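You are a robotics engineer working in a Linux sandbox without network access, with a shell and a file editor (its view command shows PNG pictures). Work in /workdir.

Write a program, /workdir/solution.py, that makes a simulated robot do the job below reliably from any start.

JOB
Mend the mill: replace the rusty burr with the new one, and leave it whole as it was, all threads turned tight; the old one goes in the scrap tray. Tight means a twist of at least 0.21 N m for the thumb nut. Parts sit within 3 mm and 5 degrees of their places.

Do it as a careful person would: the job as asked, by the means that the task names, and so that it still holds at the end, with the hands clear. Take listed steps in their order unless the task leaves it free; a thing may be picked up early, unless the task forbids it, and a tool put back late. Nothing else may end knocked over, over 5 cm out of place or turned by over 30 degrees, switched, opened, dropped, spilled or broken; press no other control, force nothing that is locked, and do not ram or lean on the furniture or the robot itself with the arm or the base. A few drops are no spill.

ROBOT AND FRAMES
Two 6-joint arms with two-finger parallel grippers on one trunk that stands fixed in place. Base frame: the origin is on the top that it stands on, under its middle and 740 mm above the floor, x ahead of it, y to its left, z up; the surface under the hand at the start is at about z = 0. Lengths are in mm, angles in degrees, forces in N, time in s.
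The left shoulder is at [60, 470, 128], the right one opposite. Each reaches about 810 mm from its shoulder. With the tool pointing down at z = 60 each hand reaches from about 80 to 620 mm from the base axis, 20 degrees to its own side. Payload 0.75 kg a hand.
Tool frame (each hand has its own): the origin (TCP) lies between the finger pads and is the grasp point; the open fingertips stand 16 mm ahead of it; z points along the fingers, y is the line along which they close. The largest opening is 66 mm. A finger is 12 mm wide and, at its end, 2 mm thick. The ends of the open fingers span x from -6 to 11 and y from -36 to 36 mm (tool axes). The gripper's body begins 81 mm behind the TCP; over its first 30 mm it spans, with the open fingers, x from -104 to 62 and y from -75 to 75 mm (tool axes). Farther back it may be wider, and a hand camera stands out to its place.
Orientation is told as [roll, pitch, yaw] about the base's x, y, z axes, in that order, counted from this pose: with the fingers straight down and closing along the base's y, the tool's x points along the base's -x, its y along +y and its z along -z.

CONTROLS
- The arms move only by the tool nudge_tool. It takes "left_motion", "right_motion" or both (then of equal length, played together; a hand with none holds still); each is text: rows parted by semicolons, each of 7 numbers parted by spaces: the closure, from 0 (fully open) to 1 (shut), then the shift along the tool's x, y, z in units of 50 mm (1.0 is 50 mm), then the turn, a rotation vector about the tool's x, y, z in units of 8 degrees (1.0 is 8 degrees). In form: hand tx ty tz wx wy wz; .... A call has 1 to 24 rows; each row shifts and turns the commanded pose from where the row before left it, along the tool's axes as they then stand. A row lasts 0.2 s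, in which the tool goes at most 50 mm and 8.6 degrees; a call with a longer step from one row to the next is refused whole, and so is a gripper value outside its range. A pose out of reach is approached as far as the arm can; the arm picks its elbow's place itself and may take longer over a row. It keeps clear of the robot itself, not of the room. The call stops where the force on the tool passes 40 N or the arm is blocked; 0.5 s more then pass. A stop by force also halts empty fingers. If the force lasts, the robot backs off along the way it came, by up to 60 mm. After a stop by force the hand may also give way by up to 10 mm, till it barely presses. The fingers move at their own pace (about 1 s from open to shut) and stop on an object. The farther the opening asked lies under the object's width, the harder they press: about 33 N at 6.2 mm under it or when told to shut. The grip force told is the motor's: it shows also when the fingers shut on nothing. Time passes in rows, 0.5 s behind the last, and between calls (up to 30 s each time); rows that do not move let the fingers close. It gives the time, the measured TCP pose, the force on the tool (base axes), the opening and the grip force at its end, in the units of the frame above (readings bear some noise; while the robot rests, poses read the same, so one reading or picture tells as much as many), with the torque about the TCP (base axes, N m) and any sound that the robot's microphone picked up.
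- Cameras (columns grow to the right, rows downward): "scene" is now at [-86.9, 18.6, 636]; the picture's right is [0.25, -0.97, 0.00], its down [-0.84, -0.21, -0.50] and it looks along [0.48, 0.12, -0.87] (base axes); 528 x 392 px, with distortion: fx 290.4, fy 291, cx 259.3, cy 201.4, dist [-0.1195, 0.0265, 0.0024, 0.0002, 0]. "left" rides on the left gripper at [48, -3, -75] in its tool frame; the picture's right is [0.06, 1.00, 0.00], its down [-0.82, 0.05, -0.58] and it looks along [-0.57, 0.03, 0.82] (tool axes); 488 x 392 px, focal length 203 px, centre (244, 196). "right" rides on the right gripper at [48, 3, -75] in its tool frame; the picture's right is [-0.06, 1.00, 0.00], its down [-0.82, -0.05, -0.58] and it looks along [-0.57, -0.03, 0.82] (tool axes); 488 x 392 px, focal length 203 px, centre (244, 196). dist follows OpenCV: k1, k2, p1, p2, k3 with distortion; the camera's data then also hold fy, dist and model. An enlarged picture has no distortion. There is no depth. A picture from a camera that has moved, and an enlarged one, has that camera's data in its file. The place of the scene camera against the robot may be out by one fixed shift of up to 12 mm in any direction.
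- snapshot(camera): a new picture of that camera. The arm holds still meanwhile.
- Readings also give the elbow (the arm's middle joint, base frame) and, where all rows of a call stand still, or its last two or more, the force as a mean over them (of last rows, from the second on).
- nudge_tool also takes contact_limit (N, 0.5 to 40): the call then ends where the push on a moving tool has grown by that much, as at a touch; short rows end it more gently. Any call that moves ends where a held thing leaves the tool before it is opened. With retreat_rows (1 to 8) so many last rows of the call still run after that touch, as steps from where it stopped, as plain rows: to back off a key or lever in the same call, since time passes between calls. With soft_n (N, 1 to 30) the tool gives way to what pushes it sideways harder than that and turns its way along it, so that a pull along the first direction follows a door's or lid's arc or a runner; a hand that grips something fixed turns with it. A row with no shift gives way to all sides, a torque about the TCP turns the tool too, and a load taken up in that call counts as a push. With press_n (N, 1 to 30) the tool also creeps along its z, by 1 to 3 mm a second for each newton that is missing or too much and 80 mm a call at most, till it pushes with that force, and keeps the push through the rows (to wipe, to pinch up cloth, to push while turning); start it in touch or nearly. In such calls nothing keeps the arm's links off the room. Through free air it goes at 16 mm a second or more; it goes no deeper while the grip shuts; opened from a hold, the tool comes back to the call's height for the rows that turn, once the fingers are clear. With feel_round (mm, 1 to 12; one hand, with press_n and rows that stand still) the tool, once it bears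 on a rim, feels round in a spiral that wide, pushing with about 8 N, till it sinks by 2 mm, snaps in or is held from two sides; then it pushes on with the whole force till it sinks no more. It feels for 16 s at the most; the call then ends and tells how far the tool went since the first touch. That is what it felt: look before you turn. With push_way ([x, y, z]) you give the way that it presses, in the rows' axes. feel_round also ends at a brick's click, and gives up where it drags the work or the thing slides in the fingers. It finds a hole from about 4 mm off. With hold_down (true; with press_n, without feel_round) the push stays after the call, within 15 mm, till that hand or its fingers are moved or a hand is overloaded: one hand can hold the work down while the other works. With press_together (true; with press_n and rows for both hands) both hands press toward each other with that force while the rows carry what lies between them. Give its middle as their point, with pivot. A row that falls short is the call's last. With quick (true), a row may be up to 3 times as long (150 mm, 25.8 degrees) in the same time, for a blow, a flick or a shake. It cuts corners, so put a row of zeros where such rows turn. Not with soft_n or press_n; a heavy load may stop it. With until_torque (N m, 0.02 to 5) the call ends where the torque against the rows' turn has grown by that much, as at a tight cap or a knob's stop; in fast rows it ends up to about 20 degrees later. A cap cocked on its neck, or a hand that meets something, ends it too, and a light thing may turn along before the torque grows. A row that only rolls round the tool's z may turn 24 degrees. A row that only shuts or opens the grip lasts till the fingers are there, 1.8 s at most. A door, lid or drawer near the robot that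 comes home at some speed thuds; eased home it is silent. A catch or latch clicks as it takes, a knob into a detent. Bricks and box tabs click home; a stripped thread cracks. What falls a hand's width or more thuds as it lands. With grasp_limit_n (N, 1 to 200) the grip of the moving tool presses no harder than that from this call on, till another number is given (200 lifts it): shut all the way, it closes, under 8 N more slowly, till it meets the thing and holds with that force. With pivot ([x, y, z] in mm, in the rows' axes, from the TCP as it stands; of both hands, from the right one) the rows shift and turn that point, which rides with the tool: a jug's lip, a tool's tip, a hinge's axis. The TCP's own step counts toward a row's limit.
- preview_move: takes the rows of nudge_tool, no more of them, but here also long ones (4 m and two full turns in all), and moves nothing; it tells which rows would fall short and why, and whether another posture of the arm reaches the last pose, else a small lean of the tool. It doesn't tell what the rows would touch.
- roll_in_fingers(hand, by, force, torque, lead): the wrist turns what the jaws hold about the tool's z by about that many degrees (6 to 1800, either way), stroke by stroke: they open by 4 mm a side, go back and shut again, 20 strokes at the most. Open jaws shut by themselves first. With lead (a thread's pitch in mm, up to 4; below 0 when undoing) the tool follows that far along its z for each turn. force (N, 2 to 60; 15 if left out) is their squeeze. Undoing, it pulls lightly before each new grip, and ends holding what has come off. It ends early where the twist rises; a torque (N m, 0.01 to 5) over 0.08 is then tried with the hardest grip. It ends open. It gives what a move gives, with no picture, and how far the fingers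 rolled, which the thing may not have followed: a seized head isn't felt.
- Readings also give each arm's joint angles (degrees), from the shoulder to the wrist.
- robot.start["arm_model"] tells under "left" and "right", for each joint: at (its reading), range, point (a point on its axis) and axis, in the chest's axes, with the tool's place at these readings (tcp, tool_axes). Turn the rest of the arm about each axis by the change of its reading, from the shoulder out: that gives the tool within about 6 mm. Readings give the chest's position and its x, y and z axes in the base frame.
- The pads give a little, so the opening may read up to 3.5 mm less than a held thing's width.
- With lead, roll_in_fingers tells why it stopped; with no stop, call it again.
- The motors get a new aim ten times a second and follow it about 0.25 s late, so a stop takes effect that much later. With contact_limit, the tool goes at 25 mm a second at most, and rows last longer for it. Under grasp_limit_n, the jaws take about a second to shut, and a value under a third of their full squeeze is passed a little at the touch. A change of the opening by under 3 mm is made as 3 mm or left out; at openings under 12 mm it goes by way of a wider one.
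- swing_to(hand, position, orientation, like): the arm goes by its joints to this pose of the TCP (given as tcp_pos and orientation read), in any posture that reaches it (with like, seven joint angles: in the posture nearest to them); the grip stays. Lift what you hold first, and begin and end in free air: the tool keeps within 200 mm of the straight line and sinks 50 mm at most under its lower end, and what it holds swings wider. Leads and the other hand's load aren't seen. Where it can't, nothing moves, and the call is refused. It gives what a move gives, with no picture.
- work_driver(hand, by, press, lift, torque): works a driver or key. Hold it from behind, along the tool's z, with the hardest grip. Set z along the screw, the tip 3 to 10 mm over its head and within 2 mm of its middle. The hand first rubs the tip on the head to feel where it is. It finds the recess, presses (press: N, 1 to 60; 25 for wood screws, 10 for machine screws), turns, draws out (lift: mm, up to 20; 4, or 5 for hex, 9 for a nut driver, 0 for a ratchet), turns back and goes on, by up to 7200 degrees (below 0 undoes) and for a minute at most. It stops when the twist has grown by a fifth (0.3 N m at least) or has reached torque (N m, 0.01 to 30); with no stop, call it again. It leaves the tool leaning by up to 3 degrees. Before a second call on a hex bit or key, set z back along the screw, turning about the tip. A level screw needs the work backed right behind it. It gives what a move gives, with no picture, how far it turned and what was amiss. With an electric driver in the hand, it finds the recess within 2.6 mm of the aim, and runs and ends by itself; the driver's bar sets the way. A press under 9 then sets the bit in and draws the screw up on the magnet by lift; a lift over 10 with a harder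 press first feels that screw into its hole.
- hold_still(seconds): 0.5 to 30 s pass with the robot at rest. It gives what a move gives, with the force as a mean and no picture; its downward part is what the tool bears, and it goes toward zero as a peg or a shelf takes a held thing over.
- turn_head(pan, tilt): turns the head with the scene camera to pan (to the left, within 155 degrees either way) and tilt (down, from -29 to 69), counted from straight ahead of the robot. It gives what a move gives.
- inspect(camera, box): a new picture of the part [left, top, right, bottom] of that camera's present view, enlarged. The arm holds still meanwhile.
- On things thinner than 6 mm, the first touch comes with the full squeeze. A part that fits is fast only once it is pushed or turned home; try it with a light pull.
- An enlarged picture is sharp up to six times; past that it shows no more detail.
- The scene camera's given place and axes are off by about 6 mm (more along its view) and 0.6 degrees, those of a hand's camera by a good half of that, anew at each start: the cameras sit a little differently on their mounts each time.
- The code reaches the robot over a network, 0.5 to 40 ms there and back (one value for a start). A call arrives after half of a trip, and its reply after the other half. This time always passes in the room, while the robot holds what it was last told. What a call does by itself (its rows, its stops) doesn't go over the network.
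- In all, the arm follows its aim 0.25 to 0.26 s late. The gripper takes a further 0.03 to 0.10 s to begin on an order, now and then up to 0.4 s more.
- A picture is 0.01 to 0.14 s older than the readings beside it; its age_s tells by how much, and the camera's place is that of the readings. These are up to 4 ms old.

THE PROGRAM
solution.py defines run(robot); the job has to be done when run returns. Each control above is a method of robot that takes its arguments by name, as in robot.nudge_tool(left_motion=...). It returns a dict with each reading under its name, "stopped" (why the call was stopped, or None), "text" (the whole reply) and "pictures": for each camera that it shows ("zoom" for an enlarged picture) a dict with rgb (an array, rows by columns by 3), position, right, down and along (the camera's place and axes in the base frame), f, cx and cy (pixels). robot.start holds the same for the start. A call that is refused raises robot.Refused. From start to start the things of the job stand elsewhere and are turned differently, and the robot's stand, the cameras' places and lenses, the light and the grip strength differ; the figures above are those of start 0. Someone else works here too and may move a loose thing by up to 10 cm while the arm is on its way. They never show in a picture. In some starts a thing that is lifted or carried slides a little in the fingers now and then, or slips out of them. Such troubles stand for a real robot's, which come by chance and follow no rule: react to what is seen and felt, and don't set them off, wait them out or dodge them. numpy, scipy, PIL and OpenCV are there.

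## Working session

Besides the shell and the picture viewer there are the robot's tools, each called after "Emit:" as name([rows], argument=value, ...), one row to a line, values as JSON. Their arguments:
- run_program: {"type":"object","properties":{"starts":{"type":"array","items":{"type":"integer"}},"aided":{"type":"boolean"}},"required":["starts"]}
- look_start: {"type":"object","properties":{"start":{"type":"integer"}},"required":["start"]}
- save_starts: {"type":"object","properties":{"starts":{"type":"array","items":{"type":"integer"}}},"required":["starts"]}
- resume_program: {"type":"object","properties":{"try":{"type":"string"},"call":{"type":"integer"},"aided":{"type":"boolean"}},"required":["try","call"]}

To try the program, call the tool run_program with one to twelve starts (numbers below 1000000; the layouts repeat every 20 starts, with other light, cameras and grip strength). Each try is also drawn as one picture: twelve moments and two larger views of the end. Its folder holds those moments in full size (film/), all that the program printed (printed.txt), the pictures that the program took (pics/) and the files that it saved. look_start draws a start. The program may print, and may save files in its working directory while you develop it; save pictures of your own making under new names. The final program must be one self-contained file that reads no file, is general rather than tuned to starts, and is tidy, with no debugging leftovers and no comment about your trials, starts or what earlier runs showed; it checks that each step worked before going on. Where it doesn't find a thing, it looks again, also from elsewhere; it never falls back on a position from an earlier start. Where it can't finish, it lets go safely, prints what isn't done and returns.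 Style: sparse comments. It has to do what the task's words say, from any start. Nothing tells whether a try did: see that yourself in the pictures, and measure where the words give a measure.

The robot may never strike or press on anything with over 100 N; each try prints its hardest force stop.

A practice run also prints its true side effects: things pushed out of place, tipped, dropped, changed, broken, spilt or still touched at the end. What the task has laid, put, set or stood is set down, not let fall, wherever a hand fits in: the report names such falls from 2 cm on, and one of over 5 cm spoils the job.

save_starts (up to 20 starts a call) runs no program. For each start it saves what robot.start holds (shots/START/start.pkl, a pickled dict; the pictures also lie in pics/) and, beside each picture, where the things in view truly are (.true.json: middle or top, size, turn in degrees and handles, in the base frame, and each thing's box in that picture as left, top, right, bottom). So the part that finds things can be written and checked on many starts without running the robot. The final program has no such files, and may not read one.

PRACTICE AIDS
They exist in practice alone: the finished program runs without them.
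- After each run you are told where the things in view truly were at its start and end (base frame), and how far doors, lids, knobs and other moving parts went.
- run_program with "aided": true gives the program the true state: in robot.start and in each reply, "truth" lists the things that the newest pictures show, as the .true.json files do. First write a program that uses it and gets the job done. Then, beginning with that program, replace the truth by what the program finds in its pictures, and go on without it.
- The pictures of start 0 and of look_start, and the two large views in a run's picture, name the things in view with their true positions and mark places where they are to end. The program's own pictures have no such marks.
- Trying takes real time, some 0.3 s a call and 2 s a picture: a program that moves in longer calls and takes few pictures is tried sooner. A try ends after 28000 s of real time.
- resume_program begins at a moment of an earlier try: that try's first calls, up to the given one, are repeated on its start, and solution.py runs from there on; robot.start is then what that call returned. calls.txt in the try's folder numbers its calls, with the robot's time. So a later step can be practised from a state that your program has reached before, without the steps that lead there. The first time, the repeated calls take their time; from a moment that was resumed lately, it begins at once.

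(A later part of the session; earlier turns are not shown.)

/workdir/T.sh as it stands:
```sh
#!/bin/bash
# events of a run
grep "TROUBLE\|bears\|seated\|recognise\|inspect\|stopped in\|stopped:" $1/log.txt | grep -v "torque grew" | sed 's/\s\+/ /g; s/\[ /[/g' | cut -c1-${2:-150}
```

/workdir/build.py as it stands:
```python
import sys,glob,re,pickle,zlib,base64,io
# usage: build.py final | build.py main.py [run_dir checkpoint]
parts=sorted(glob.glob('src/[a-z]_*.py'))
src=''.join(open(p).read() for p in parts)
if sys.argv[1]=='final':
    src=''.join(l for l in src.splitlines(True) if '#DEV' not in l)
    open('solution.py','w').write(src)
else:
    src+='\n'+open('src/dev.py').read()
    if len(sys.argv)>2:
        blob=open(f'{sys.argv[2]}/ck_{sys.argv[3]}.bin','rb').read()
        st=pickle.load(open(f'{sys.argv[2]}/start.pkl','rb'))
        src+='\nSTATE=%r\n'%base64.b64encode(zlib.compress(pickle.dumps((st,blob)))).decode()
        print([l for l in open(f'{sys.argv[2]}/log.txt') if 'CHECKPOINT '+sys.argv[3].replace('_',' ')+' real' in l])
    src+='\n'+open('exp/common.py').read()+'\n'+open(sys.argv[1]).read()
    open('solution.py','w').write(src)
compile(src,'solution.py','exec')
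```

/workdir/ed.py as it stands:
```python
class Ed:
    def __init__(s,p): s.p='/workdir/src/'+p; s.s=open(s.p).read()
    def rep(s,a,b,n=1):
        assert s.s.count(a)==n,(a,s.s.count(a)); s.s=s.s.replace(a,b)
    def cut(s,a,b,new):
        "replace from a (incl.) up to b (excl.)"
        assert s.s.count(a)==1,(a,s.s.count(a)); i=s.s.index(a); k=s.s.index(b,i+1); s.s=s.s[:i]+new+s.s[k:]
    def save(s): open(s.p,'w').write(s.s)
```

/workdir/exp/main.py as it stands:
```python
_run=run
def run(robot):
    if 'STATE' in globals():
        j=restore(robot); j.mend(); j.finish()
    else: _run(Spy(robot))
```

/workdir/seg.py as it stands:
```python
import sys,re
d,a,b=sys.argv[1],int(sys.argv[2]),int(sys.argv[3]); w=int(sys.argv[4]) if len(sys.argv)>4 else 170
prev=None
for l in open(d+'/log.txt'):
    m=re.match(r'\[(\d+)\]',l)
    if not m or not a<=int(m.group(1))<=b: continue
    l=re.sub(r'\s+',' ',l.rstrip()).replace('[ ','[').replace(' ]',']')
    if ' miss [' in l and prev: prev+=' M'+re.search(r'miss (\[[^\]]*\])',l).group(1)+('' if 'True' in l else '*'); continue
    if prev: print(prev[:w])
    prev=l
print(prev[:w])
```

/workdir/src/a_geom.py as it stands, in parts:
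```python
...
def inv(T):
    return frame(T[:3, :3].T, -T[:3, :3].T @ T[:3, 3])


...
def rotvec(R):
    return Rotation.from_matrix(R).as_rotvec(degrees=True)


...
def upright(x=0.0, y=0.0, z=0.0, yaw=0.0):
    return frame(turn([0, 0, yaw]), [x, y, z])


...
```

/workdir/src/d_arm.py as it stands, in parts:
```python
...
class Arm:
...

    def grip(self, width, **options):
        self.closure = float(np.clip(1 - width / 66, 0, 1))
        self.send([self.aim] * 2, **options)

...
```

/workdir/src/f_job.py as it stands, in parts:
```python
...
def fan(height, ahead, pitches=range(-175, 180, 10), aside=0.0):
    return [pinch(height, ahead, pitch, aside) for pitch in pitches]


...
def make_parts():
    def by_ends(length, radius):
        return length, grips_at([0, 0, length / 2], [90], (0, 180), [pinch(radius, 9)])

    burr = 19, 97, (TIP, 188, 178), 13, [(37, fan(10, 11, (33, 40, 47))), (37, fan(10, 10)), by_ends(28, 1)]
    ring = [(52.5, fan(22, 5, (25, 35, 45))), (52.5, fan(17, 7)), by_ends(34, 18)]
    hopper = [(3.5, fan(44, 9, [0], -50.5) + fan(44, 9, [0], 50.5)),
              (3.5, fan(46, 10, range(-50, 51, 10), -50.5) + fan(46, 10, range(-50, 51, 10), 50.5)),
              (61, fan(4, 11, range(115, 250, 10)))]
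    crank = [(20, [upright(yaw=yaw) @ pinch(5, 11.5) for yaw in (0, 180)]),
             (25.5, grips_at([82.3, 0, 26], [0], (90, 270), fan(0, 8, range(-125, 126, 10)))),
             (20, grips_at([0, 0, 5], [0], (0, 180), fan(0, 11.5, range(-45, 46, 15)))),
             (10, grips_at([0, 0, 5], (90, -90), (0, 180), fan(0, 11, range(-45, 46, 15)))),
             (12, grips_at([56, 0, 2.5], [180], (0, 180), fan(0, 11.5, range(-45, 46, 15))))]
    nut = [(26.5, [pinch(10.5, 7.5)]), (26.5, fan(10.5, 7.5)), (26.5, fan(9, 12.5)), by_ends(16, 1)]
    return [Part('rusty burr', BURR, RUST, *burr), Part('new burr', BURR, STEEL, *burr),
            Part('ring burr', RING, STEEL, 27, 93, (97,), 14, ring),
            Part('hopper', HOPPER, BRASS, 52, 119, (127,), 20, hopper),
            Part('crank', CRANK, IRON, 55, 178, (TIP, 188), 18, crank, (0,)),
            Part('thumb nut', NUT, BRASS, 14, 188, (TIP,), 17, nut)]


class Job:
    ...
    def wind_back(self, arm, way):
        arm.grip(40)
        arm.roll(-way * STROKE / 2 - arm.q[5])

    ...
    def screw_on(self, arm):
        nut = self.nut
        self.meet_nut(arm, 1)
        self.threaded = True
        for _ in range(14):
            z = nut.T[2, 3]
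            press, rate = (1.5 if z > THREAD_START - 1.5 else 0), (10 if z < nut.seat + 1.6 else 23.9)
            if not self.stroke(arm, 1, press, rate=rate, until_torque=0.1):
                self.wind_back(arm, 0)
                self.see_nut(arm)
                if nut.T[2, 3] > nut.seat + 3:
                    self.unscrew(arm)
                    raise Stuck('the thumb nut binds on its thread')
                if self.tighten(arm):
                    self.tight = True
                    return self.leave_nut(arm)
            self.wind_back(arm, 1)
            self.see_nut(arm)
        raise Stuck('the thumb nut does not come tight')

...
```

```bash
cd /workdir && for s in 1019 1511; do n=$(grep "TROUBLE.*did not get" runs/057_start$s/log.txt | grep -o '^\[[0-9]*' | tr -d '['); echo == $s $n; python3 seg.py runs/057_start$s $((n-5)) $((n+6)) | grep -v TRUTH | cut -c1-175; done; for d in runs/057_*; do echo $d; ./T.sh $d 130 | grep -v "recognise\|inspect"; done
```

```text
== 1019 642
[637] . l 933.10 [299.93 21.22 208.79] [0.4 -1.7 -73.4] F [3.2 -7.6 11.2] tw -0.34 w 25.90 32.50
[638] . l 934.10 [299.93 21.22 208.78] [0.4 -1.8 -73.7] F [4. -7.9 9.7] tw -0.34 w 25.90 33.00
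[638] tighten 10.58 0.29 25.90
[639] . l 935.30 [300.03 21.22 207.19] [0.5 -1.7 -75.7] F [1.9 -3.7 2.7] tw -0.02 w 43.80 0.00
[640] . l 936.80 [300.08 21.07 232.89] [0.5 -1.9 -75.6] F [-7. 12.4 -7.4] tw 0.01 w 43.80 0.00 M[0.05 -0.15 0.7 -0.19 -0.06 0.08]
[640] CHECKPOINT step640 real 1456
[640] CHECKPOINT step640 real 1456
[641] . l 942.30 [267.29 472.48 299.98] [-0.9 -2.3 2.2] F [1.7 -0.6 0.2] tw -0.00 w 43.80 0.20
[642] . l 943.00 [267.29 472.57 300.08] [-0.9 -2.3 2.2] F [1.9 -1.3 -0.5] tw -0.05 w 43.80 0.00 M[-22.62 2.45 0.08 -1.03 -0.66 0.66]
[642] TROUBLE Trouble the left arm did not get there None
[642] CHECKPOINT step642 real 1462
[644] NOTE 114 mill 0.81 [300.08 21.39 0.79] -102.16 0.07
[644] leaflet 0.71 [555.05 -71.18 132.69] -5.82
[645] NOTE 115 recognise rusty burr 0.78 [340.54 -161.95 3.09] 0.69 [(0.78, 1), (0.61, 6), (0.44, 59), (0.6, 7), (0.43, 60), (0.45, 22), (0.46, 19), (0.78, 1)]
[645] CHECKPOINT step645 real 1469
[646] . l 947.80 [267.59 472.67 300.66] [-0.9 -2.5 2.2] F [-0.1 -0.3 -3.3] tw 0.01 w 57.80 0.10
[647] . r 948.90 [289.85 -471.87 298.] [-0.8 -0.8 1.1] F [-0.8 -0.2 -0.8] tw -0.01 w 64.10 0.10
== 1511 596
[591] . r 910.50 [239.38 -16.66 209.42] [2.3 0.5 70.2] F [-4.6 -11.7 0.1] tw -0.50 w 26.70 33.10
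[592] . r 911.50 [239.39 -16.66 209.42] [2.3 0.5 69.8] F [-4.2 -12. -0.2] tw -0.46 w 26.70 32.90
[593] . r 912.60 [239.38 -16.66 209.42] [2.3 0.6 69.5] F [-3.7 -12.3 0.6] tw -0.36 w 26.70 33.00
[593] tighten -1.86 0.36 26.70
[594] . r 913.70 [239.68 -16.16 209.42] [2.3 0.5 67.2] F [-2. -4. -1.4] tw -0.03 w 43.60 0.10
[595] . r 915.20 [239.61 -16.77 236.84] [2.3 0.3 67.7] F [-5. -12.7 -6.5] tw 0.01 w 43.60 0.00 M[-0.07 -0.61 2.42 0.18 -0.03 0.28]
[595] CHECKPOINT step595 real 1409
[595] CHECKPOINT step595 real 1409
[596] . r 920.20 [311.56 -468.72 294.81] [3.5 0.5 4.7] F [-4.3 0.2 -4.5] tw 0.03 w 43.60 0.10 M[21.27 1.26 -5.19 1.24 0.62 0.54]
[596] TROUBLE Trouble the right arm did not get there None
[596] CHECKPOINT step596 real 1413
[598] NOTE 77 mill 0.79 [239.9 -15.83 0.05] -74.82 0.04
[598] leaflet 0.74 [544.26 76.33 134.3] -10.65
[599] NOTE 78 recognise rusty burr 0.70 [307.9 -214.98 3.82] 0.94 [(0.7, 1), (0.42, 22), (np.float64(0.35), 59), (0.52, 8), (0.33, 63), (0.46, 22), (0.36, 53), (0.7, 1)]
[599] CHECKPOINT step599 real 1420
[600] . r 925.20 [312.35 -469.51 295.11] [3.5 0.6 4.7] F [-3.5 0.6 -4.8] tw 0.00 w 57.60 0.20
[601] . l 926.10 [290.77 467.18 301.63] [0.8 1.2 0.] F [0.1 -0.1 0.1] tw 0.01 w 65.80 0.10
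runs/057_start1019
[287] TROUBLE Awkward the new burr is not where it was new burr
[367] bears new burr 2.30 0 [0.39 -0.18] [0.54 0.18 171.48 -0.42 -0.1 50.71]
[384] bears new burr 2.27 1 [0.39 -0.18] [1.31 -0.46 97.73 -0.83 -0.18 50.78]
[384] seated new burr [1.31 -0.46 97.73 -0.83 -0.18 50.78]
[429] bears ring burr 3.42 0 [1.07 0.03] [0.97 -0.26 93.02 -0.46 -0.55 -0.11]
[429] seated ring burr [0.97 -0.26 93.02 -0.46 -0.55 -0.11]
[438] TROUBLE Awkward the hopper is not where it was hopper
[485] bears hopper 3.12 0 [-0.12 -0.27] [-0.26 0.29 119.24 0.16 0.07 0.55]
[485] seated hopper [-0.26 0.29 119.24 0.16 0.07 0.55]
[514] bears crank 2.25 0 [-0.02 -0.54] [0.11 0.28 178.21 -0.39 -0.11 0.03]
[514] seated crank [0.11 0.28 178.21 -0.39 -0.11 0.03]
[541] bears thumb nut 3.36 0 [-0.15 -0.41] [0.53 0.18 194.02 0.15 -0.8 -150.67]
[541] seated thumb nut [0.53 0.18 194.02 0.15 -0.8 -150.67]
[642] TROUBLE Trouble the left arm did not get there None
runs/057_start1502
[188] . r 325.90 [147.15 -260.54 97.6 ] [1.8 -23. 57.1] F [-0.8 -3. -1.6] tw 0.03 w 0.00 25.20 heard: thud stopped in row 24 (righ
[188] TROUBLE Slip stopped in row 24 (right hand): the held thing left the tool; the commanded pose is now the measured one ring b
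[273] bears new burr 2.36 0 [-0.33 0.38] [0.26 0.89 193.09 0.1 0.23 -0.05]
[299] bears new burr 3.31 1 [-0.07 0. ] [1.17 -0.47 97.2 -0.21 -0.22 -0. ]
[299] seated new burr [1.17 -0.47 97.2 -0.21 -0.22 -0. ]
[343] bears ring burr 2.12 0 [-0.53 0.05] [0.54 0.71 93.03 0.12 -0.19 140.91]
[343] seated ring burr [0.54 0.71 93.03 0.12 -0.19 140.91]
[387] bears hopper 2.08 0 [-0.47 1.02] [0.42 -0.17 123.37 -0. -0.05 -0.61]
[387] seated hopper [0.42 -0.17 123.37 -0. -0.05 -0.61]
[419] bears crank 3.51 0 [-0.12 0.48] [0.29 -0.11 178.69 0.55 -0.13 0.01]
[419] seated crank [0.29 -0.11 178.69 0.55 -0.13 0.01]
[445] bears thumb nut 2.32 0 [0.66 -0.34] [0.46 -0.05 197.82 0.44 -0.26 -149.21]
[449] bears thumb nut 3.26 1 [0.66 -0.34] [0.73 0.47 194.14 0.67 0.37 -148.95]
[449] seated thumb nut [0.73 0.47 194.14 0.67 0.37 -148.95]
runs/057_start1510
[291] bears new burr 3.58 0 [-0.22 0.56] [-0.25 -0.45 97.18 -0.23 0.03 0.49]
[291] seated new burr [-0.25 -0.45 97.18 -0.23 0.03 0.49]
[299] TROUBLE Awkward the ring burr is not where it was ring burr
[347] bears ring burr 2.15 0 [-0.37 -0.13] [1.26 -0.12 93.12 -0.2 0.25 120.83]
[347] seated ring burr [1.26 -0.12 93.12 -0.2 0.25 120.83]
[395] seated hopper [-1.06 -1.84 114.4 -0.85 0.09 1.18]
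[422] bears crank 2.29 0 [0.68 -0.13] [-0.01 0.39 191.61 0.09 0.04 -0.03]
[436] bears crank 2.30 0 [-0.26 0.73] [-0.07 0.01 184.01 -0.1 0.02 0.21]
[441] bears crank 3.68 1 [-0.26 0.73] [0.11 -0.16 178.4 -0.37 0.1 0.04]
[441] seated crank [0.11 -0.16 178.4 -0.37 0.1 0.04]
[468] bears thumb nut 4.03 0 [-0.34 0.39] [0.02 0.02 194.37 0.1 -0.46 -150.17]
[468] seated thumb nut [0.02 0.02 194.37 0.1 -0.46 -150.17]
runs/057_start1511
[292] bears new burr 2.90 0 [-0.5 -0.98] [0.14 -0.99 176.32 -0.22 0.18 48.46]
[296] bears new burr 2.14 1 [-0.5 -0.98] [-0.02 -0.38 166.62 0.08 0.11 48.31]
[299] bears new burr 4.21 2 [-0.5 -0.98] [0.01 -0.25 164.21 -0.53 0.21 48.35]
[312] bears new burr 2.92 3 [-0.5 -0.98] [0.06 -0.02 97.59 0.02 0.23 48.41]
[312] seated new burr [0.06 -0.02 97.59 0.02 0.23 48.41]
[354] bears ring burr 2.65 0 [-0.6 0.85] [1. 1.11 107.79 0.85 -0.2 0.81]
[359] bears ring burr 2.25 1 [-0.24 0.9 ] [0.92 1.48 96.01 0.92 -0.29 0.95]
[361] bears ring burr 2.01 2 [-0.24 0.9 ] [-0.13 0.79 93.5 0.54 -0.15 1.15]
[361] seated ring burr [-0.13 0.79 93.5 0.54 -0.15 1.15]
[406] bears hopper 2.30 0 [0.44 0.87] [-0.17 -0.57 124.83 0.11 0.08 -1.36]
[411] bears hopper 2.37 1 [0.44 0.87] [0.7 -0.92 117.12 0.2 0.04 -1.5 ]
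[411] seated hopper [0.7 -0.92 117.12 0.2 0.04 -1.5 ]
[419] TROUBLE Awkward the crank is not where it was crank
[435] . r 660.10 [195.96 -269.57 50. ] [2.3 0. 71.1] F [0.1 1.1 -0.4] tw 0.01 w 0.00 25.60 stopped in row 6 (right hand): the held
[435] TROUBLE Slip stopped in row 6 (right hand): the held thing left the tool; the commanded pose is now the measured one crank
[452] . r 688.10 [195.1 -270.24 48.31] [2.2 -0.4 70.5] F [1.7 0.3 0.1] tw 0.02 w 0.00 26.00 stopped in row 6 (right hand): the hel
[452] TROUBLE Slip stopped in row 6 (right hand): the held thing left the tool; the commanded pose is now the measured one crank
[484] bears crank 2.61 0 [-0.26 0.13] [-0.77 0.08 189.64 0.04 0.04 0. ]
[491] bears crank 3.22 1 [-0.26 0.13] [0.03 0.12 178.46 0.41 -0.15 0.03]
[491] seated crank [0.03 0.12 178.46 0.41 -0.15 0.03]
[516] bears thumb nut 2.30 0 [-0.44 0.3 ] [0.13 0.47 194.8 -0.11 0.54 -158.75]
[516] seated thumb nut [0.13 0.47 194.8 -0.11 0.54 -158.75]
[596] TROUBLE Trouble the right arm did not get there None
runs/057_start1512
[276] bears new burr 2.38 0 [-0.06 -0.72] [-0.1 -0.14 176.19 -0.22 0. -0.83]
[280] bears new burr 2.07 1 [-0.06 -0.72] [0.24 0.53 167.13 -0.13 0.03 -0.83]
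[298] bears new burr 3.33 2 [-0.06 -0.72] [1.18 1.5 97.09 -0.36 -0.16 -0.95]
[298] seated new burr [1.18 1.5 97.09 -0.36 -0.16 -0.95]
[343] bears ring burr 2.06 0 [-0.03 1.33] [0.58 1.3 92.93 0.66 -0.01 -38.95]
[343] seated ring burr [0.58 1.3 92.93 0.66 -0.01 -38.95]
[375] bears hopper 5.02 0 [0.93 1.29] [0.23 -0.75 144.47 0.34 -0.27 -0.74]
[388] bears hopper 4.03 0 [-0.04 0.98] [-0.02 0.2 117.69 0.45 -0.01 -0.38]
[388] seated hopper [-0.02 0.2 117.69 0.45 -0.01 -0.38]
[417] bears crank 3.76 0 [0.06 0.11] [0.25 -0.37 185.57 0.04 0.06 0.08]
[420] bears crank 3.80 1 [0.06 0.11] [0.43 -0.21 183.32 0.26 -0.13 0.02]
[426] bears crank 3.80 2 [0.06 0.11] [0.57 -0.2 178.72 0.27 -0.13 -0.23]
[426] seated crank [0.57 -0.2 178.72 0.27 -0.13 -0.23]
[451] bears thumb nut 2.21 0 [0.43 0.19] [-0.18 0.35 207.36 0.73 0.97 -169.48]
[454] bears thumb nut 6.64 1 [-0.02 -0.24] [0.38 0.1 200.66 0.7 0.82 -169.51]
[456] bears thumb nut 5.22 2 [-0.02 -0.24] [0.67 -0.04 196.95 0.51 0.72 -169.48]
[459] bears thumb nut 4.63 3 [-0.02 -0.24] [0.6 0.9 194.07 0.55 0.38 -169.27]
[459] seated thumb nut [0.6 0.9 194.07 0.55 0.38 -169.27]
runs/057_start1513
[302] bears new burr 2.18 0 [-0.86 0.05] [0.01 -0.92 182.66 -0.16 0.1 69.42]
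[324] bears new burr 2.12 1 [-0.8 0.24] [1.15 -0.06 97.93 -0.18 -0.06 69.71]
[324] seated new burr [1.15 -0.06 97.93 -0.18 -0.06 69.71]
[370] bears ring burr 3.66 0 [-0.93 -0.48] [0.28 -1.41 93.12 -0.38 0.11 -1.04]
[370] seated ring burr [0.28 -1.41 93.12 -0.38 0.11 -1.04]
[418] bears hopper 2.89 0 [-1.21 -0.61] [-3.34 -1.22 114.89 -0.57 0.15 0.77]
[418] seated hopper [-3.34 -1.22 114.89 -0.57 0.15 0.77]
[468] bears hopper 2.16 0 [0.06 -0.1 ] [1.18 -1.11 121.81 -0.46 -0.2 0.04]
[468] seated hopper [1.18 -1.11 121.81 -0.46 -0.2 0.04]
[499] bears crank 3.77 0 [-0.39 -0.68] [0.05 0.47 186.84 -0.34 -0. -0.07]
[503] bears crank 2.30 1 [-0.39 -0.68] [-0.2 1.29 179.15 0.19 0.24 -0.18]
[503] seated crank [-0.2 1.29 179.15 0.19 0.24 -0.18]
[517] . l 747.10 [22.12 171.08 129.8 ] [1.4 0.8 -101.1] F [-0.8 -4.4 1.5] tw 0.02 w 0.00 16.40 stopped in row 5 (left hand): the h
[517] TROUBLE Slip stopped in row 5 (left hand): the held thing left the tool; the commanded pose is now the measured one thumb nu
[536] . l 789.20 [-20.4 123.2 45.42] [-2.1 0.3 90.1] F [-0.2 -1.9 1. ] tw 0.00 w 0.00 21.90 stopped in row 6 (left hand): the held
[536] TROUBLE Slip stopped in row 6 (left hand): the held thing left the tool; the commanded pose is now the measured one thumb nu
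[571] bears thumb nut 3.68 0 [-0.18 -0.07] [0.15 0.39 194.54 0.03 -0.05 -71.33]
[571] seated thumb nut [0.15 0.39 194.54 0.03 -0.05 -71.33]
```

```bash
cd /workdir && for s in 1019:545:643 1511:520:597; do IFS=: read a b c <<< $s; echo == $a; awk -v b=$b -v c=$c '{n=substr($1,2)+0} n>=b&&n<=c&&/ miss /' runs/057_start$a/log.txt | sed 's/\s\+/ /g; s/\[ /[/g' | cut -c1-170 | tail -22; done
```

```text
== 1019
[551] miss [0.51 0.59 -0.24 -0.1 0.17 -0.06] lag [0.31 -0.77 1.03 -0.06 -0.76 0.9 0.16 0.76 0.31 0.1 0.18 0.16] True
[552] miss [0.1 -0.18 -0.37 -0.03 -0.22 -0.03] lag [0.21 -0.67 0.83 0.06 -0.66 0.81 0.17 0.76 0.31 0.1 0.18 0.16] True
[559] miss [-0.36 0.9 1.6 0.05 -0.1 -0.42] lag [0.25 -0.61 0.69 -0.04 -0.5 0.81 0.17 0.76 0.31 0.1 0.18 0.16] True
[560] miss [0.44 -1.6 -0.44 -0.43 -0.2 0.28] lag [0.27 -0.51 0.66 -0.09 -0.58 0.6 0.17 0.76 0.31 0.1 0.17 0.16] True
[561] miss [0.73 -0.01 0.2 -0.08 0.07 0.37] lag [0.28 -0.49 0.6 -0.09 -0.34 0.73 0.17 0.76 0.31 0.1 0.16 0.16] True
[568] miss [0.29 0.82 1.55 -0.05 -0.12 -0.23] lag [0.24 -0.52 0.67 -0.05 -0.36 0.84 0.17 0.76 0.31 0.1 0.16 0.17] True
[569] miss [-0.1 -1.07 -0.94 -0.19 0.15 0.07] lag [0.22 -0.43 0.65 -0.09 -0.39 0.71 0.17 0.76 0.31 0.1 0.16 0.17] True
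[570] miss [-0.4 1.02 0. 0.33 0.04 -0.03] lag [0.22 -0.48 0.66 -0. -0.31 0.75 0.17 0.76 0.31 0.09 0.16 0.17] True
[577] miss [-1.01 0.48 -0.93 0.32 0.14 -0.04] lag [0.23 -0.48 0.66 -0.05 -0.43 0.74 0.17 0.76 0.31 0.09 0.15 0.17] True
[578] miss [0.29 -1.12 1.67 -0.52 -0.31 0.07] lag [0.26 -0.5 0.61 -0.05 -0.51 0.76 0.17 0.76 0.31 0.09 0.15 0.17] True
[579] miss [0.28 0.57 1.51 -0.26 -0.06 0.06] lag [0.28 -0.42 0.6 -0.07 -0.34 0.79 0.17 0.76 0.31 0.09 0.14 0.17] True
[586] miss [0.62 0.11 -0.18 0.05 -0.11 0.12] lag [0.25 -0.31 0.51 -0.05 -0.27 0.79 0.17 0.76 0.32 0.09 0.15 0.17] True
[593] miss [-0.05 0.7 -2. 0.15 -0.09 -0.13] lag [0.24 -0.33 0.53 -0.1 -0.27 0.82 0.17 0.76 0.32 0.09 0.15 0.17] True
[594] miss [0.26 0.3 -1.56 0.43 0.06 -0.13] lag [0.25 -0.22 0.16 -0.17 -0.06 0.77 0.17 0.76 0.3 0.09 0.14 0.17] True
[601] miss [0.86 -0.42 -2.24 0.21 0.13 -0.06] lag [0.26 -0.34 0.26 -0.22 -0.19 0.71 0.17 0.76 0.3 0.09 0.13 0.17] True
[602] miss [-0.13 -0.81 -2.34 0.22 0.12 -0.06] lag [0.23 -0.51 0.35 -0.22 -0.23 0.65 0.17 0.77 0.3 0.09 0.13 0.17] True
[603] miss [-0.14 0.39 -0.08 -0.18 0.05 0.14] lag [0.25 -0.64 0.41 -0.21 -0.25 0.65 0.17 0.77 0.3 0.09 0.13 0.17] True
[611] miss [0.58 0.09 1.26 -0.23 -0.04 1.59] lag [0.23 -0.53 0.22 -0.16 -0.12 0.69 0.17 0.77 0.3 0.09 0.13 0.17] True
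[612] miss [-0.32 0.8 -1.2 0.11 0.17 1.19] lag [0.19 -0.48 0.24 -0.14 -0.09 1.35 0.17 0.77 0.3 0.09 0.13 0.17] True
[613] miss [-0.02 0.59 1.28 -0.07 0.08 0.49] lag [0.17 -0.42 0.04 -0.1 -0.02 1.81 0.17 0.77 0.29 0.09 0.14 0.19] True
[640] miss [0.05 -0.15 0.7 -0.19 -0.06 0.08] lag [0.14 -0.38 0.06 -0.05 -0.07 1.98 0.17 0.77 0.29 0.09 0.13 0.2 ] True
[642] miss [-22.62 2.45 0.08 -1.03 -0.66 0.66] lag [0.14 -0.29 0. -0.03 0.03 2.03 0.17 0.77 0.29 0.09 0.13 0.2 ] True
== 1511
[523] miss [0.05 0.99 -4.52 -0.64 0.28 0.44] lag [0.1 -0.14 -0.45 0.24 0.02 -0.21 0.05 0.6 0.37 0.07 0.15 0.19] True
[526] miss [0.23 0.68 0.91 0.17 -0.2 -0.29] lag [0.07 -0.82 -0.22 0.22 -0.22 0.19 0.05 0.6 0.37 0.07 0.15 0.19] True
[527] miss [-0.83 -0.32 2.28 0.27 -0.06 0.13] lag [0.04 -0.83 -0.1 0.29 -0.2 0.01 0.05 0.6 0.37 0.07 0.15 0.19] True
[528] miss [0.07 -0.22 2.19 0.35 -0.12 -0.07] lag [0.01 -0.67 -0.14 0.27 -0.19 0.05 0.05 0.6 0.37 0.06 0.15 0.19] True
[529] miss [0.27 -0.03 0.59 0.13 -0.08 -0.07] lag [0.02 -0.55 -0.16 0.26 -0.13 0.03 0.05 0.61 0.37 0.06 0.16 0.19] True
[536] miss [-0.41 0.21 -2.38 -0.22 -0.06 -0.24] lag [0.03 -0.51 -0.17 0.27 -0.1 0.01 0.05 0.61 0.37 0.06 0.16 0.19] True
[537] miss [-0.62 0.53 1.41 0.04 -0.01 0.23] lag [-0.03 -0.56 -0.34 0.34 0.02 -0.17 0.06 0.61 0.37 0.07 0.16 0.19] True
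[538] miss [0.28 0.09 -2.32 -0.04 0.18 -0.25] lag [-0.07 -0.59 -0.17 0.34 -0.1 -0.11 0.06 0.61 0.37 0.07 0.16 0.19] True
[545] miss [0.06 -0.28 0.59 0.24 0.08 0.15] lag [-0.03 -0.62 -0.3 0.28 0.02 -0.17 0.06 0.62 0.36 0.07 0.15 0.18] True
[552] miss [0.56 -0.56 -0.94 -0.37 -0.07 -0.15] lag [0.02 -0.51 -0.42 0.19 0.13 -0.06 0.06 0.62 0.36 0.07 0.15 0.18] True
[559] miss [0.09 0.42 0.81 0.21 -0.14 -0.01] lag [0.02 -0.6 -0.37 0.31 -0. -0.13 0.06 0.62 0.36 0.07 0.15 0.18] True
[566] miss [0.01 -0.09 -1.51 -0.03 0.04 -0.02] lag [0. -0.55 -0.36 0.33 0.08 -0.15 0.06 0.62 0.36 0.07 0.15 0.18] True
[573] miss [-0.32 0.14 -0.75 0.19 -0. 0.02] lag [0.01 -0.54 -0.55 0.32 0.23 -0.15 0.06 0.62 0.36 0.07 0.15 0.18] True
[581] miss [-1.84 1.21 6.83 0.59 -0.02 3.05] lag [0. -0.44 -0.79 0.28 0.47 -0.15 0.06 0.62 0.36 0.07 0.15 0.18] True
[582] miss [-1.44 0.98 0.24 0.23 -0.03 1.48] lag [-0.09 -0.35 -0.2 0.16 0.09 1.47 0.06 0.62 0.36 0.07 0.15 0.18] True
[583] miss [-1.14 0.48 1.04 0.07 0.02 0.67] lag [-0.18 -0.3 -0.25 0.13 0.21 2.09 0.06 0.62 0.36 0.07 0.15 0.2 ] True
[595] miss [-0.07 -0.61 2.42 0.18 -0.03 0.28] lag [-0.23 -0.29 -0.18 0.11 0.15 2.31 0.06 0.62 0.36 0.07 0.15 0.21] True
[596] miss [21.27 1.26 -5.19 1.24 0.62 0.54] lag [-0.21 -0.17 -0.09 0.08 0.05 2.49 0.06 0.62 0.36 0.07 0.15 0.21] True
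```

```bash
cd /workdir && cat > e1.py <<'E'
from ed import Ed
e=Ed('d_arm.py')
e.rep("""    def grip(self, width, **options):""",'''    def square_up(self):
        """A stop by torque leaves the command turned from where the tool was read; the freed wrist shows how far."""
        self.aim = self.aim @ upright(yaw=rotvec((inv(self.aim) @ self.read)[:3, :3])[2])

    def grip(self, width, **options):''')
e.save()
e=Ed('f_job.py')
e.rep("""                self.wind_back(arm, 0)
""","""                self.wind_back(arm, 0)
                arm.square_up()
""")
e.save()
E
python3 e1.py; python3 seg.py runs/057_start1511 428 436 | cut -c1-165; python3 seg.py runs/057_start1511 448 453 | grep -v "TRUTH [rnhtm]" | cut -c1-165;  python3 seg.py runs/057_start1513 530 537 | grep -v "TRUTH [rnhcm]" | cut -c1-165
```

```text
[429] NOTE 52 locate crank 0.78 [193.81 -272.07 2.35] 0.79
[430] . r 653.40 [194.73 -269.65 32.04] [2.5 0.3 70.6] F [0.7 0.2 3.6] tw -0.03 w 38.00 0.00 M[-0.38 -0.45 -0.79 -0.07 0.18 -0.5]
[431] . r 655.00 [195.56 -268.26 18.72] [2.1 0.3 71.] F [2. 1.5 3.1] tw 0.03 w 38.00 0.10 M[0.45 0.95 -0.11 -0.14 -0.12 0.]
[432] . r 655.90 [195.64 -267.87 21.01] [2.1 -0.4 71.1] F [3.9 4.8 -1.2] tw -0.04 w 38.00 0.20 M[0.53 1.33 2.18 0.52 -0.34 0.1]
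[433] . r 656.80 [195.03 -269.62 18.2] [2.4 0.3 71.2] F [-0.8 0.5 1.1] tw 0.03 w 38.00 0.00 M[-0.07 -0.41 -0.63 -0.06 0.17 0.2]
[434] . r 658.10 [194.94 -269.81 18.] [2.4 0.4 71.1] F [-1.7 0.4 2.7] tw -0.05 w 19.50 32.90
[434] TRUTH crank [210.0, -239.0, 18.0] 69.00 0 mill [237.0, -22.0, 99.0]
[435] . r 660.10 [195.96 -269.57 50.] [2.3 0. 71.1] F [0.1 1.1 -0.4] tw 0.01 w 0.00 25.60 stopped in row 6 (right hand): the held thing left the tool; the commanded 
[435] TROUBLE Slip stopped in row 6 (right hand): the held thing left the tool; the commanded pose is now the measured one crank
[435] TRUTH rusty burr [307.0, -221.0, 18.0] -146.00 0 mill [237.0, -22.0, 99.0]
[435] TRUTH new burr [238.0, -22.0, 111.0] 125.00 0 mill [237.0, -22.0, 99.0]
[435] TRUTH ring burr [237.0, -22.0, 110.0] -78.00 0 mill [237.0, -22.0, 99.0]
[435] TRUTH hopper [238.0, -23.0, 145.0] -82.00 0 mill [237.0, -22.0, 99.0]
[435] TRUTH crank [209.0, -240.0, 18.0] 69.00 0 mill [237.0, -22.0, 99.0]
[435] TRUTH thumb nut [54.0, -148.0, 8.0] 176.00 0 mill [237.0, -22.0, 99.0]
[435] TRUTH mill [237.0, -22.0, 99.0] -74.00 0 mill [237.0, -22.0, 99.0]
[436] . r 661.20 [195.96 -269.57 50.] [2.3 0. 71.1] F [-0.5 0.4 0.5] tw 0.01 w 14.00 0.10
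[448] . r 682.40 [195.81 -271.12 33.07] [2.1 -0.2 71.4] F [1.1 1.1 4.3] tw -0.05 w 38.00 0.10 M[1.49 -0.45 0.63 0.25 -0.35 0.4]
[449] . r 683.30 [194.43 -271.59 31.73] [2.6 0.5 70.7] F [-1.3 -2.5 -1.3] tw -0.08 w 38.00 0.00 M[0.11 -0.91 -0.71 -0.25 0.33 -0.32]
[450] . r 684.80 [194.85 -270.95 18.59] [2.5 0.5 70.6] F [0.6 1.3 3.9] tw -0.07 w 38.00 0.20 M[0.53 -0.27 0.14 -0.23 0.31 -0.32]
[451] . r 686.10 [194.51 -271.12 17.3] [2.4 0.3 70.6] F [3.2 2.2 4.6] tw -0.04 w 19.50 33.00
[451] TRUTH crank [209.0, -240.0, 18.0] 69.00 0 mill [237.0, -22.0, 99.0]
[452] . r 688.10 [195.1 -270.24 48.31] [2.2 -0.4 70.5] F [1.7 0.3 0.1] tw 0.02 w 0.00 26.00 stopped in row 6 (right hand): the held thing left the tool; the commande
[452] TROUBLE Slip stopped in row 6 (right hand): the held thing left the tool; the commanded pose is now the measured one crank
[452] TRUTH crank [209.0, -241.0, 18.0] 69.00 0 mill [237.0, -22.0, 99.0]
[453] . r 689.20 [195.1 -270.24 48.31] [2.2 -0.4 70.5] F [0.4 0.3 -0.1] tw 0.02 w 14.00 0.00
[531] NOTE 60 locate thumb nut 0.78 [-20.6 119.8 -1.39] 0.10
[531] NOTE 61 locate thumb nut 0.47 [-20.6 119.84 19.53] 179.83
[532] . l 783.40 [-21.24 121.67 32.07] [-1.8 0.8 89.7] F [-2.4 -7.5 -1.1] tw 0.05 w 43.10 0.10 M[-0.53 -1.15 1.46 -0.59 0.17 -0.26]
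[533] . l 784.40 [-20.9 122.98 30.06] [-2. 0.1 90.] F [1.3 6. 0.1] tw 0.00 w 43.10 0.10 M[-0.19 0.17 -0.55 0.13 -0.01 0.03]
[534] . l 785.90 [-21.02 122.69 17.58] [-2. 0. 90.] F [-1.3 -1.4 3.9] tw -0.05 w 43.10 0.00 M[-0.31 -0.12 0.98 0.22 -0.06 0.1]
[535] . l 787.20 [-20.32 123.3 16.67] [-2.1 -0.1 89.9] F [0.2 -0.1 7.1] tw -0.04 w 25.80 32.90
[535] TRUTH thumb nut [-13.0, 124.0, 8.0] -124.00 0 mill [238.0, 91.0, 99.0]
[536] . l 789.20 [-20.4 123.2 45.42] [-2.1 0.3 90.1] F [-0.2 -1.9 1.] tw 0.00 w 0.00 21.90 stopped in row 6 (left hand): the held thing left the tool; the commanded 
[536] TROUBLE Slip stopped in row 6 (left hand): the held thing left the tool; the commanded pose is now the measured one thumb nut
[536] TRUTH thumb nut [-13.0, 124.0, 8.0] -125.00 0 mill [238.0, 91.0, 99.0]
[537] . l 790.30 [-20.4 123.2 45.32] [-2.1 0.3 90.1] F [0.4 -1.9 0.7] tw -0.01 w 14.00 0.10
```

```bash
cd /workdir && python3 seg.py runs/057_start1513 385 470 | grep -v "^\[[0-9]*\] \. " | cut -c1-150; python3 seg.py runs/057_start1513 408 419 | grep "^\[[0-9]*\] \. " | cut -c1-150
```

```text
[386] TRUTH hopper [408.0, 549.0, 26.0] -21.00 0 mill [238.0, 91.0, 99.0]
[388] held hopper 0.69 [1.92 -4.25 4.92 5.99 0.22 -0.01] at [4.49 46.25 57.01]
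[388] CHECKPOINT step388 real 886
[391] held hopper 0.69 [-0.1 0.1 0.15 -0.01 -0.02 -0.] at [4.38 46.35 57.16]
[393] held hopper 0.62 [0.4 -0.81 -0.52 0.45 0.48 0.05] at [4.78 45.54 56.64]
[393] NOTE 39 sight all 0.73 mil 0.80 sha 0.00 new 0.54 rin 0.51 [229.6 89.46 0.09] [0.32 0.23 -98.18]
[396] held hopper 0.64 [-0.78 1.11 -0.7 -1.1 -0.81 -0.07] at [4. 46.65 55.93]
[396] NOTE 40 sight all 0.71 mil 0.79 sha 0.57 new 0.00 rin 0.45 [230.2 89.22 0.19] [0.25 0.08 -98.24]
[409] held hopper 0.61 [0.4 -0.4 1.2 0.65 0.48 0.04] at [4.4 46.24 57.14]
[409] NOTE 41 sight all 0.77 mil 0.79 sha 0.68 new 0.70 rin 0.71 [230.18 88.79 0.72] [0.07 -0.21 -97.92]
[418] bears hopper 2.89 0 [-1.21 -0.61] [-3.34 -1.22 114.89 -0.57 0.15 0.77]
[418] seated hopper [-3.34 -1.22 114.89 -0.57 0.15 0.77]
[420] TRUTH hopper [236.0, 92.0, 145.0] -98.00 0 mill [238.0, 91.0, 99.0]
[423] NOTE 42 sight all 0.69 mil 0.72 sha 0.51 [230.57 87.79 -2.17] [0.35 1.09 -98.01]
[423] NOTE 43 inspect hopper 0.64 0.64 [-2.35 -2.58 120.78 0.08 -0.35 0.] False
[423] TRUTH hopper [236.0, 92.0, 145.0] -98.00 0 mill [238.0, 91.0, 99.0]
[423] TRUTH mill [238.0, 91.0, 99.0] -99.00 0 mill [238.0, 91.0, 99.0]
[423] CHECKPOINT step423 real 963
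[426] NOTE 44 sight all 0.70 mil 0.78 sha 0.63 hop 0.69 [229.8 88.67 0.18] [0.11 0.11 -98.21] hopper [-0.4 -0.5 118.7 1. 0. 0.]
[429] NOTE 45 sight all 0.70 mil 0.80 sha 0.67 hop 0.67 [229.73 89.04 0.39] [0.17 0.1 -98.21] hopper [-0.4 -1. 118.6 0.1 0.1 0.]
[432] TRUTH hopper [238.0, 90.0, 145.0] -101.00 0 mill [238.0, 91.0, 99.0]
[442] held hopper 0.66 [-3.35 1.22 1.34 -0.68 -0.71 -0.02] at [0.03 51.72 54.91]
[442] CHECKPOINT step442 real 999
[444] held hopper 0.64 [0.2 -0.21 -0.1 0.03 0.32 -0.] at [0.23 51.5 54.82]
[446] held hopper 0.70 [-0.06 -0.8 -2.39 0.03 -0.12 0.] at [0.16 50.71 52.42]
[446] NOTE 46 sight all 0.75 mil 0.82 sha 0.23 new 0.00 rin 0.39 [229.6 88.77 -0.06] [0.39 -0.12 -98.29]
[450] held hopper 0.69 [-0.07 0.18 0.38 -0.09 -0.03 -0.] at [0.09 50.89 52.81]
[450] NOTE 47 sight all 0.75 mil 0.80 sha 0.63 new 0.00 rin 0.44 [229.82 88.69 -0.03] [0.06 0.03 -98.3]
[463] held hopper 0.62 [0.09 0.31 1.71 0.31 0.06 0.] at [0.19 51.2 54.52]
[463] NOTE 48 sight all 0.74 mil 0.82 sha 0.58 new 0.58 rin 0.59 [230.07 88.81 0.31] [0.19 -0. -98.16]
[468] bears hopper 2.16 0 [0.06 -0.1] [1.18 -1.11 121.81 -0.46 -0.2 0.04]
[468] seated hopper [1.18 -1.11 121.81 -0.46 -0.2 0.04]
[470] TRUTH hopper [237.0, 90.0, 145.0] -102.00 0 mill [238.0, 91.0, 99.0]
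[410] . l 609.20 [180.59 75.11 182.72] [7.9 -0.2 -77.2] F [3.7 -10.4 1.1] tw 0.00 w 3.60 32.70 M[0.44 1.52 -1.55 -0.02 0.29 0.15]*
[411] . l 610.10 [181.27 71.53 182.45] [7.9 -1.3 -77.2] F [-0.2 2.8 -1.3] tw 0.05 w 3.60 32.40 M[1.44 -1. 0.71 -0.78 -0.06 0.23]*
[412] . l 611.10 [180.3 75.01 179.03] [7.9 -0.3 -77.2] F [1.4 -1.3 0.8] tw 0.02 w 3.60 33.10 M[1.26 1.03 -0.15 -0.22 -0.05 0.17]*
[413] . l 612.00 [180.33 74.22 176.63] [7.9 -0.6 -77.2] F [1.4 -1.3 3.3] tw 0.02 w 3.60 33.60 M[1.4 1.23 -0.02 -0.22 -0.16 0.23]*
[414] . l 613.00 [179.94 73.52 176.04] [7.9 -0.6 -77.3] F [0.3 2.5 0.8] tw -0.01 w 3.60 32.90 M[1.01 0.54 1.88 -0.23 -0.16 0.13]*
[415] . l 613.90 [179.95 74.02 171.54] [7.9 -0.5 -77.4] F [0.4 -0.8 2.] tw 0.01 w 3.60 32.70 M[1.02 1.04 -0.12 -0.13 -0.14 0.06]*
[416] . l 614.90 [179.35 73.82 170.44] [7.9 -0.6 -77.2] F [0.2 -2.3 6.2] tw 0.06 w 3.60 33.30 M[0.43 0.84 1.28 -0.22 -0.16 0.28]*
[417] . l 615.80 [177.17 72.93 168.24] [7.9 -0.7 -77.4] F [0.3 -5. 11.1] tw -0.04 w 3.90 33.30 M[-1.75 -0.05 1.59 -0.31 -0.18 0.1]*
[418] . l 616.80 [176.98 72.73 168.04] [7.9 -0.8 -77.3] F [-2.2 -3.4 12.3] tw -0.07 w 3.90 33.10 M[-1.95 -0.25 3.29 -0.4 -0.21 0.2]*
[419] . l 618.70 [177.38 72.74 168.42] [8. -0.8 -77.3] F [-0.5 3.2 -1.5] tw 0.02 w 23.80 0.00
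```

```bash
cd /workdir && cat > e1.py <<'E'
from ed import Ed
e=Ed('f_job.py')
e.rep("fan(44, 9, [0], -50.5) + fan(44, 9, [0], 50.5)","fan(45.5, 9, [0], -50.5) + fan(45.5, 9, [0], 50.5)")
e.save()
E
python3 e1.py; python3 build.py exp/main.py; du -sh runs; df -h /workdir | tail -1
```

```text
7.1G	runs
/dev/vda        252G  8.8G   73G  11% /
```

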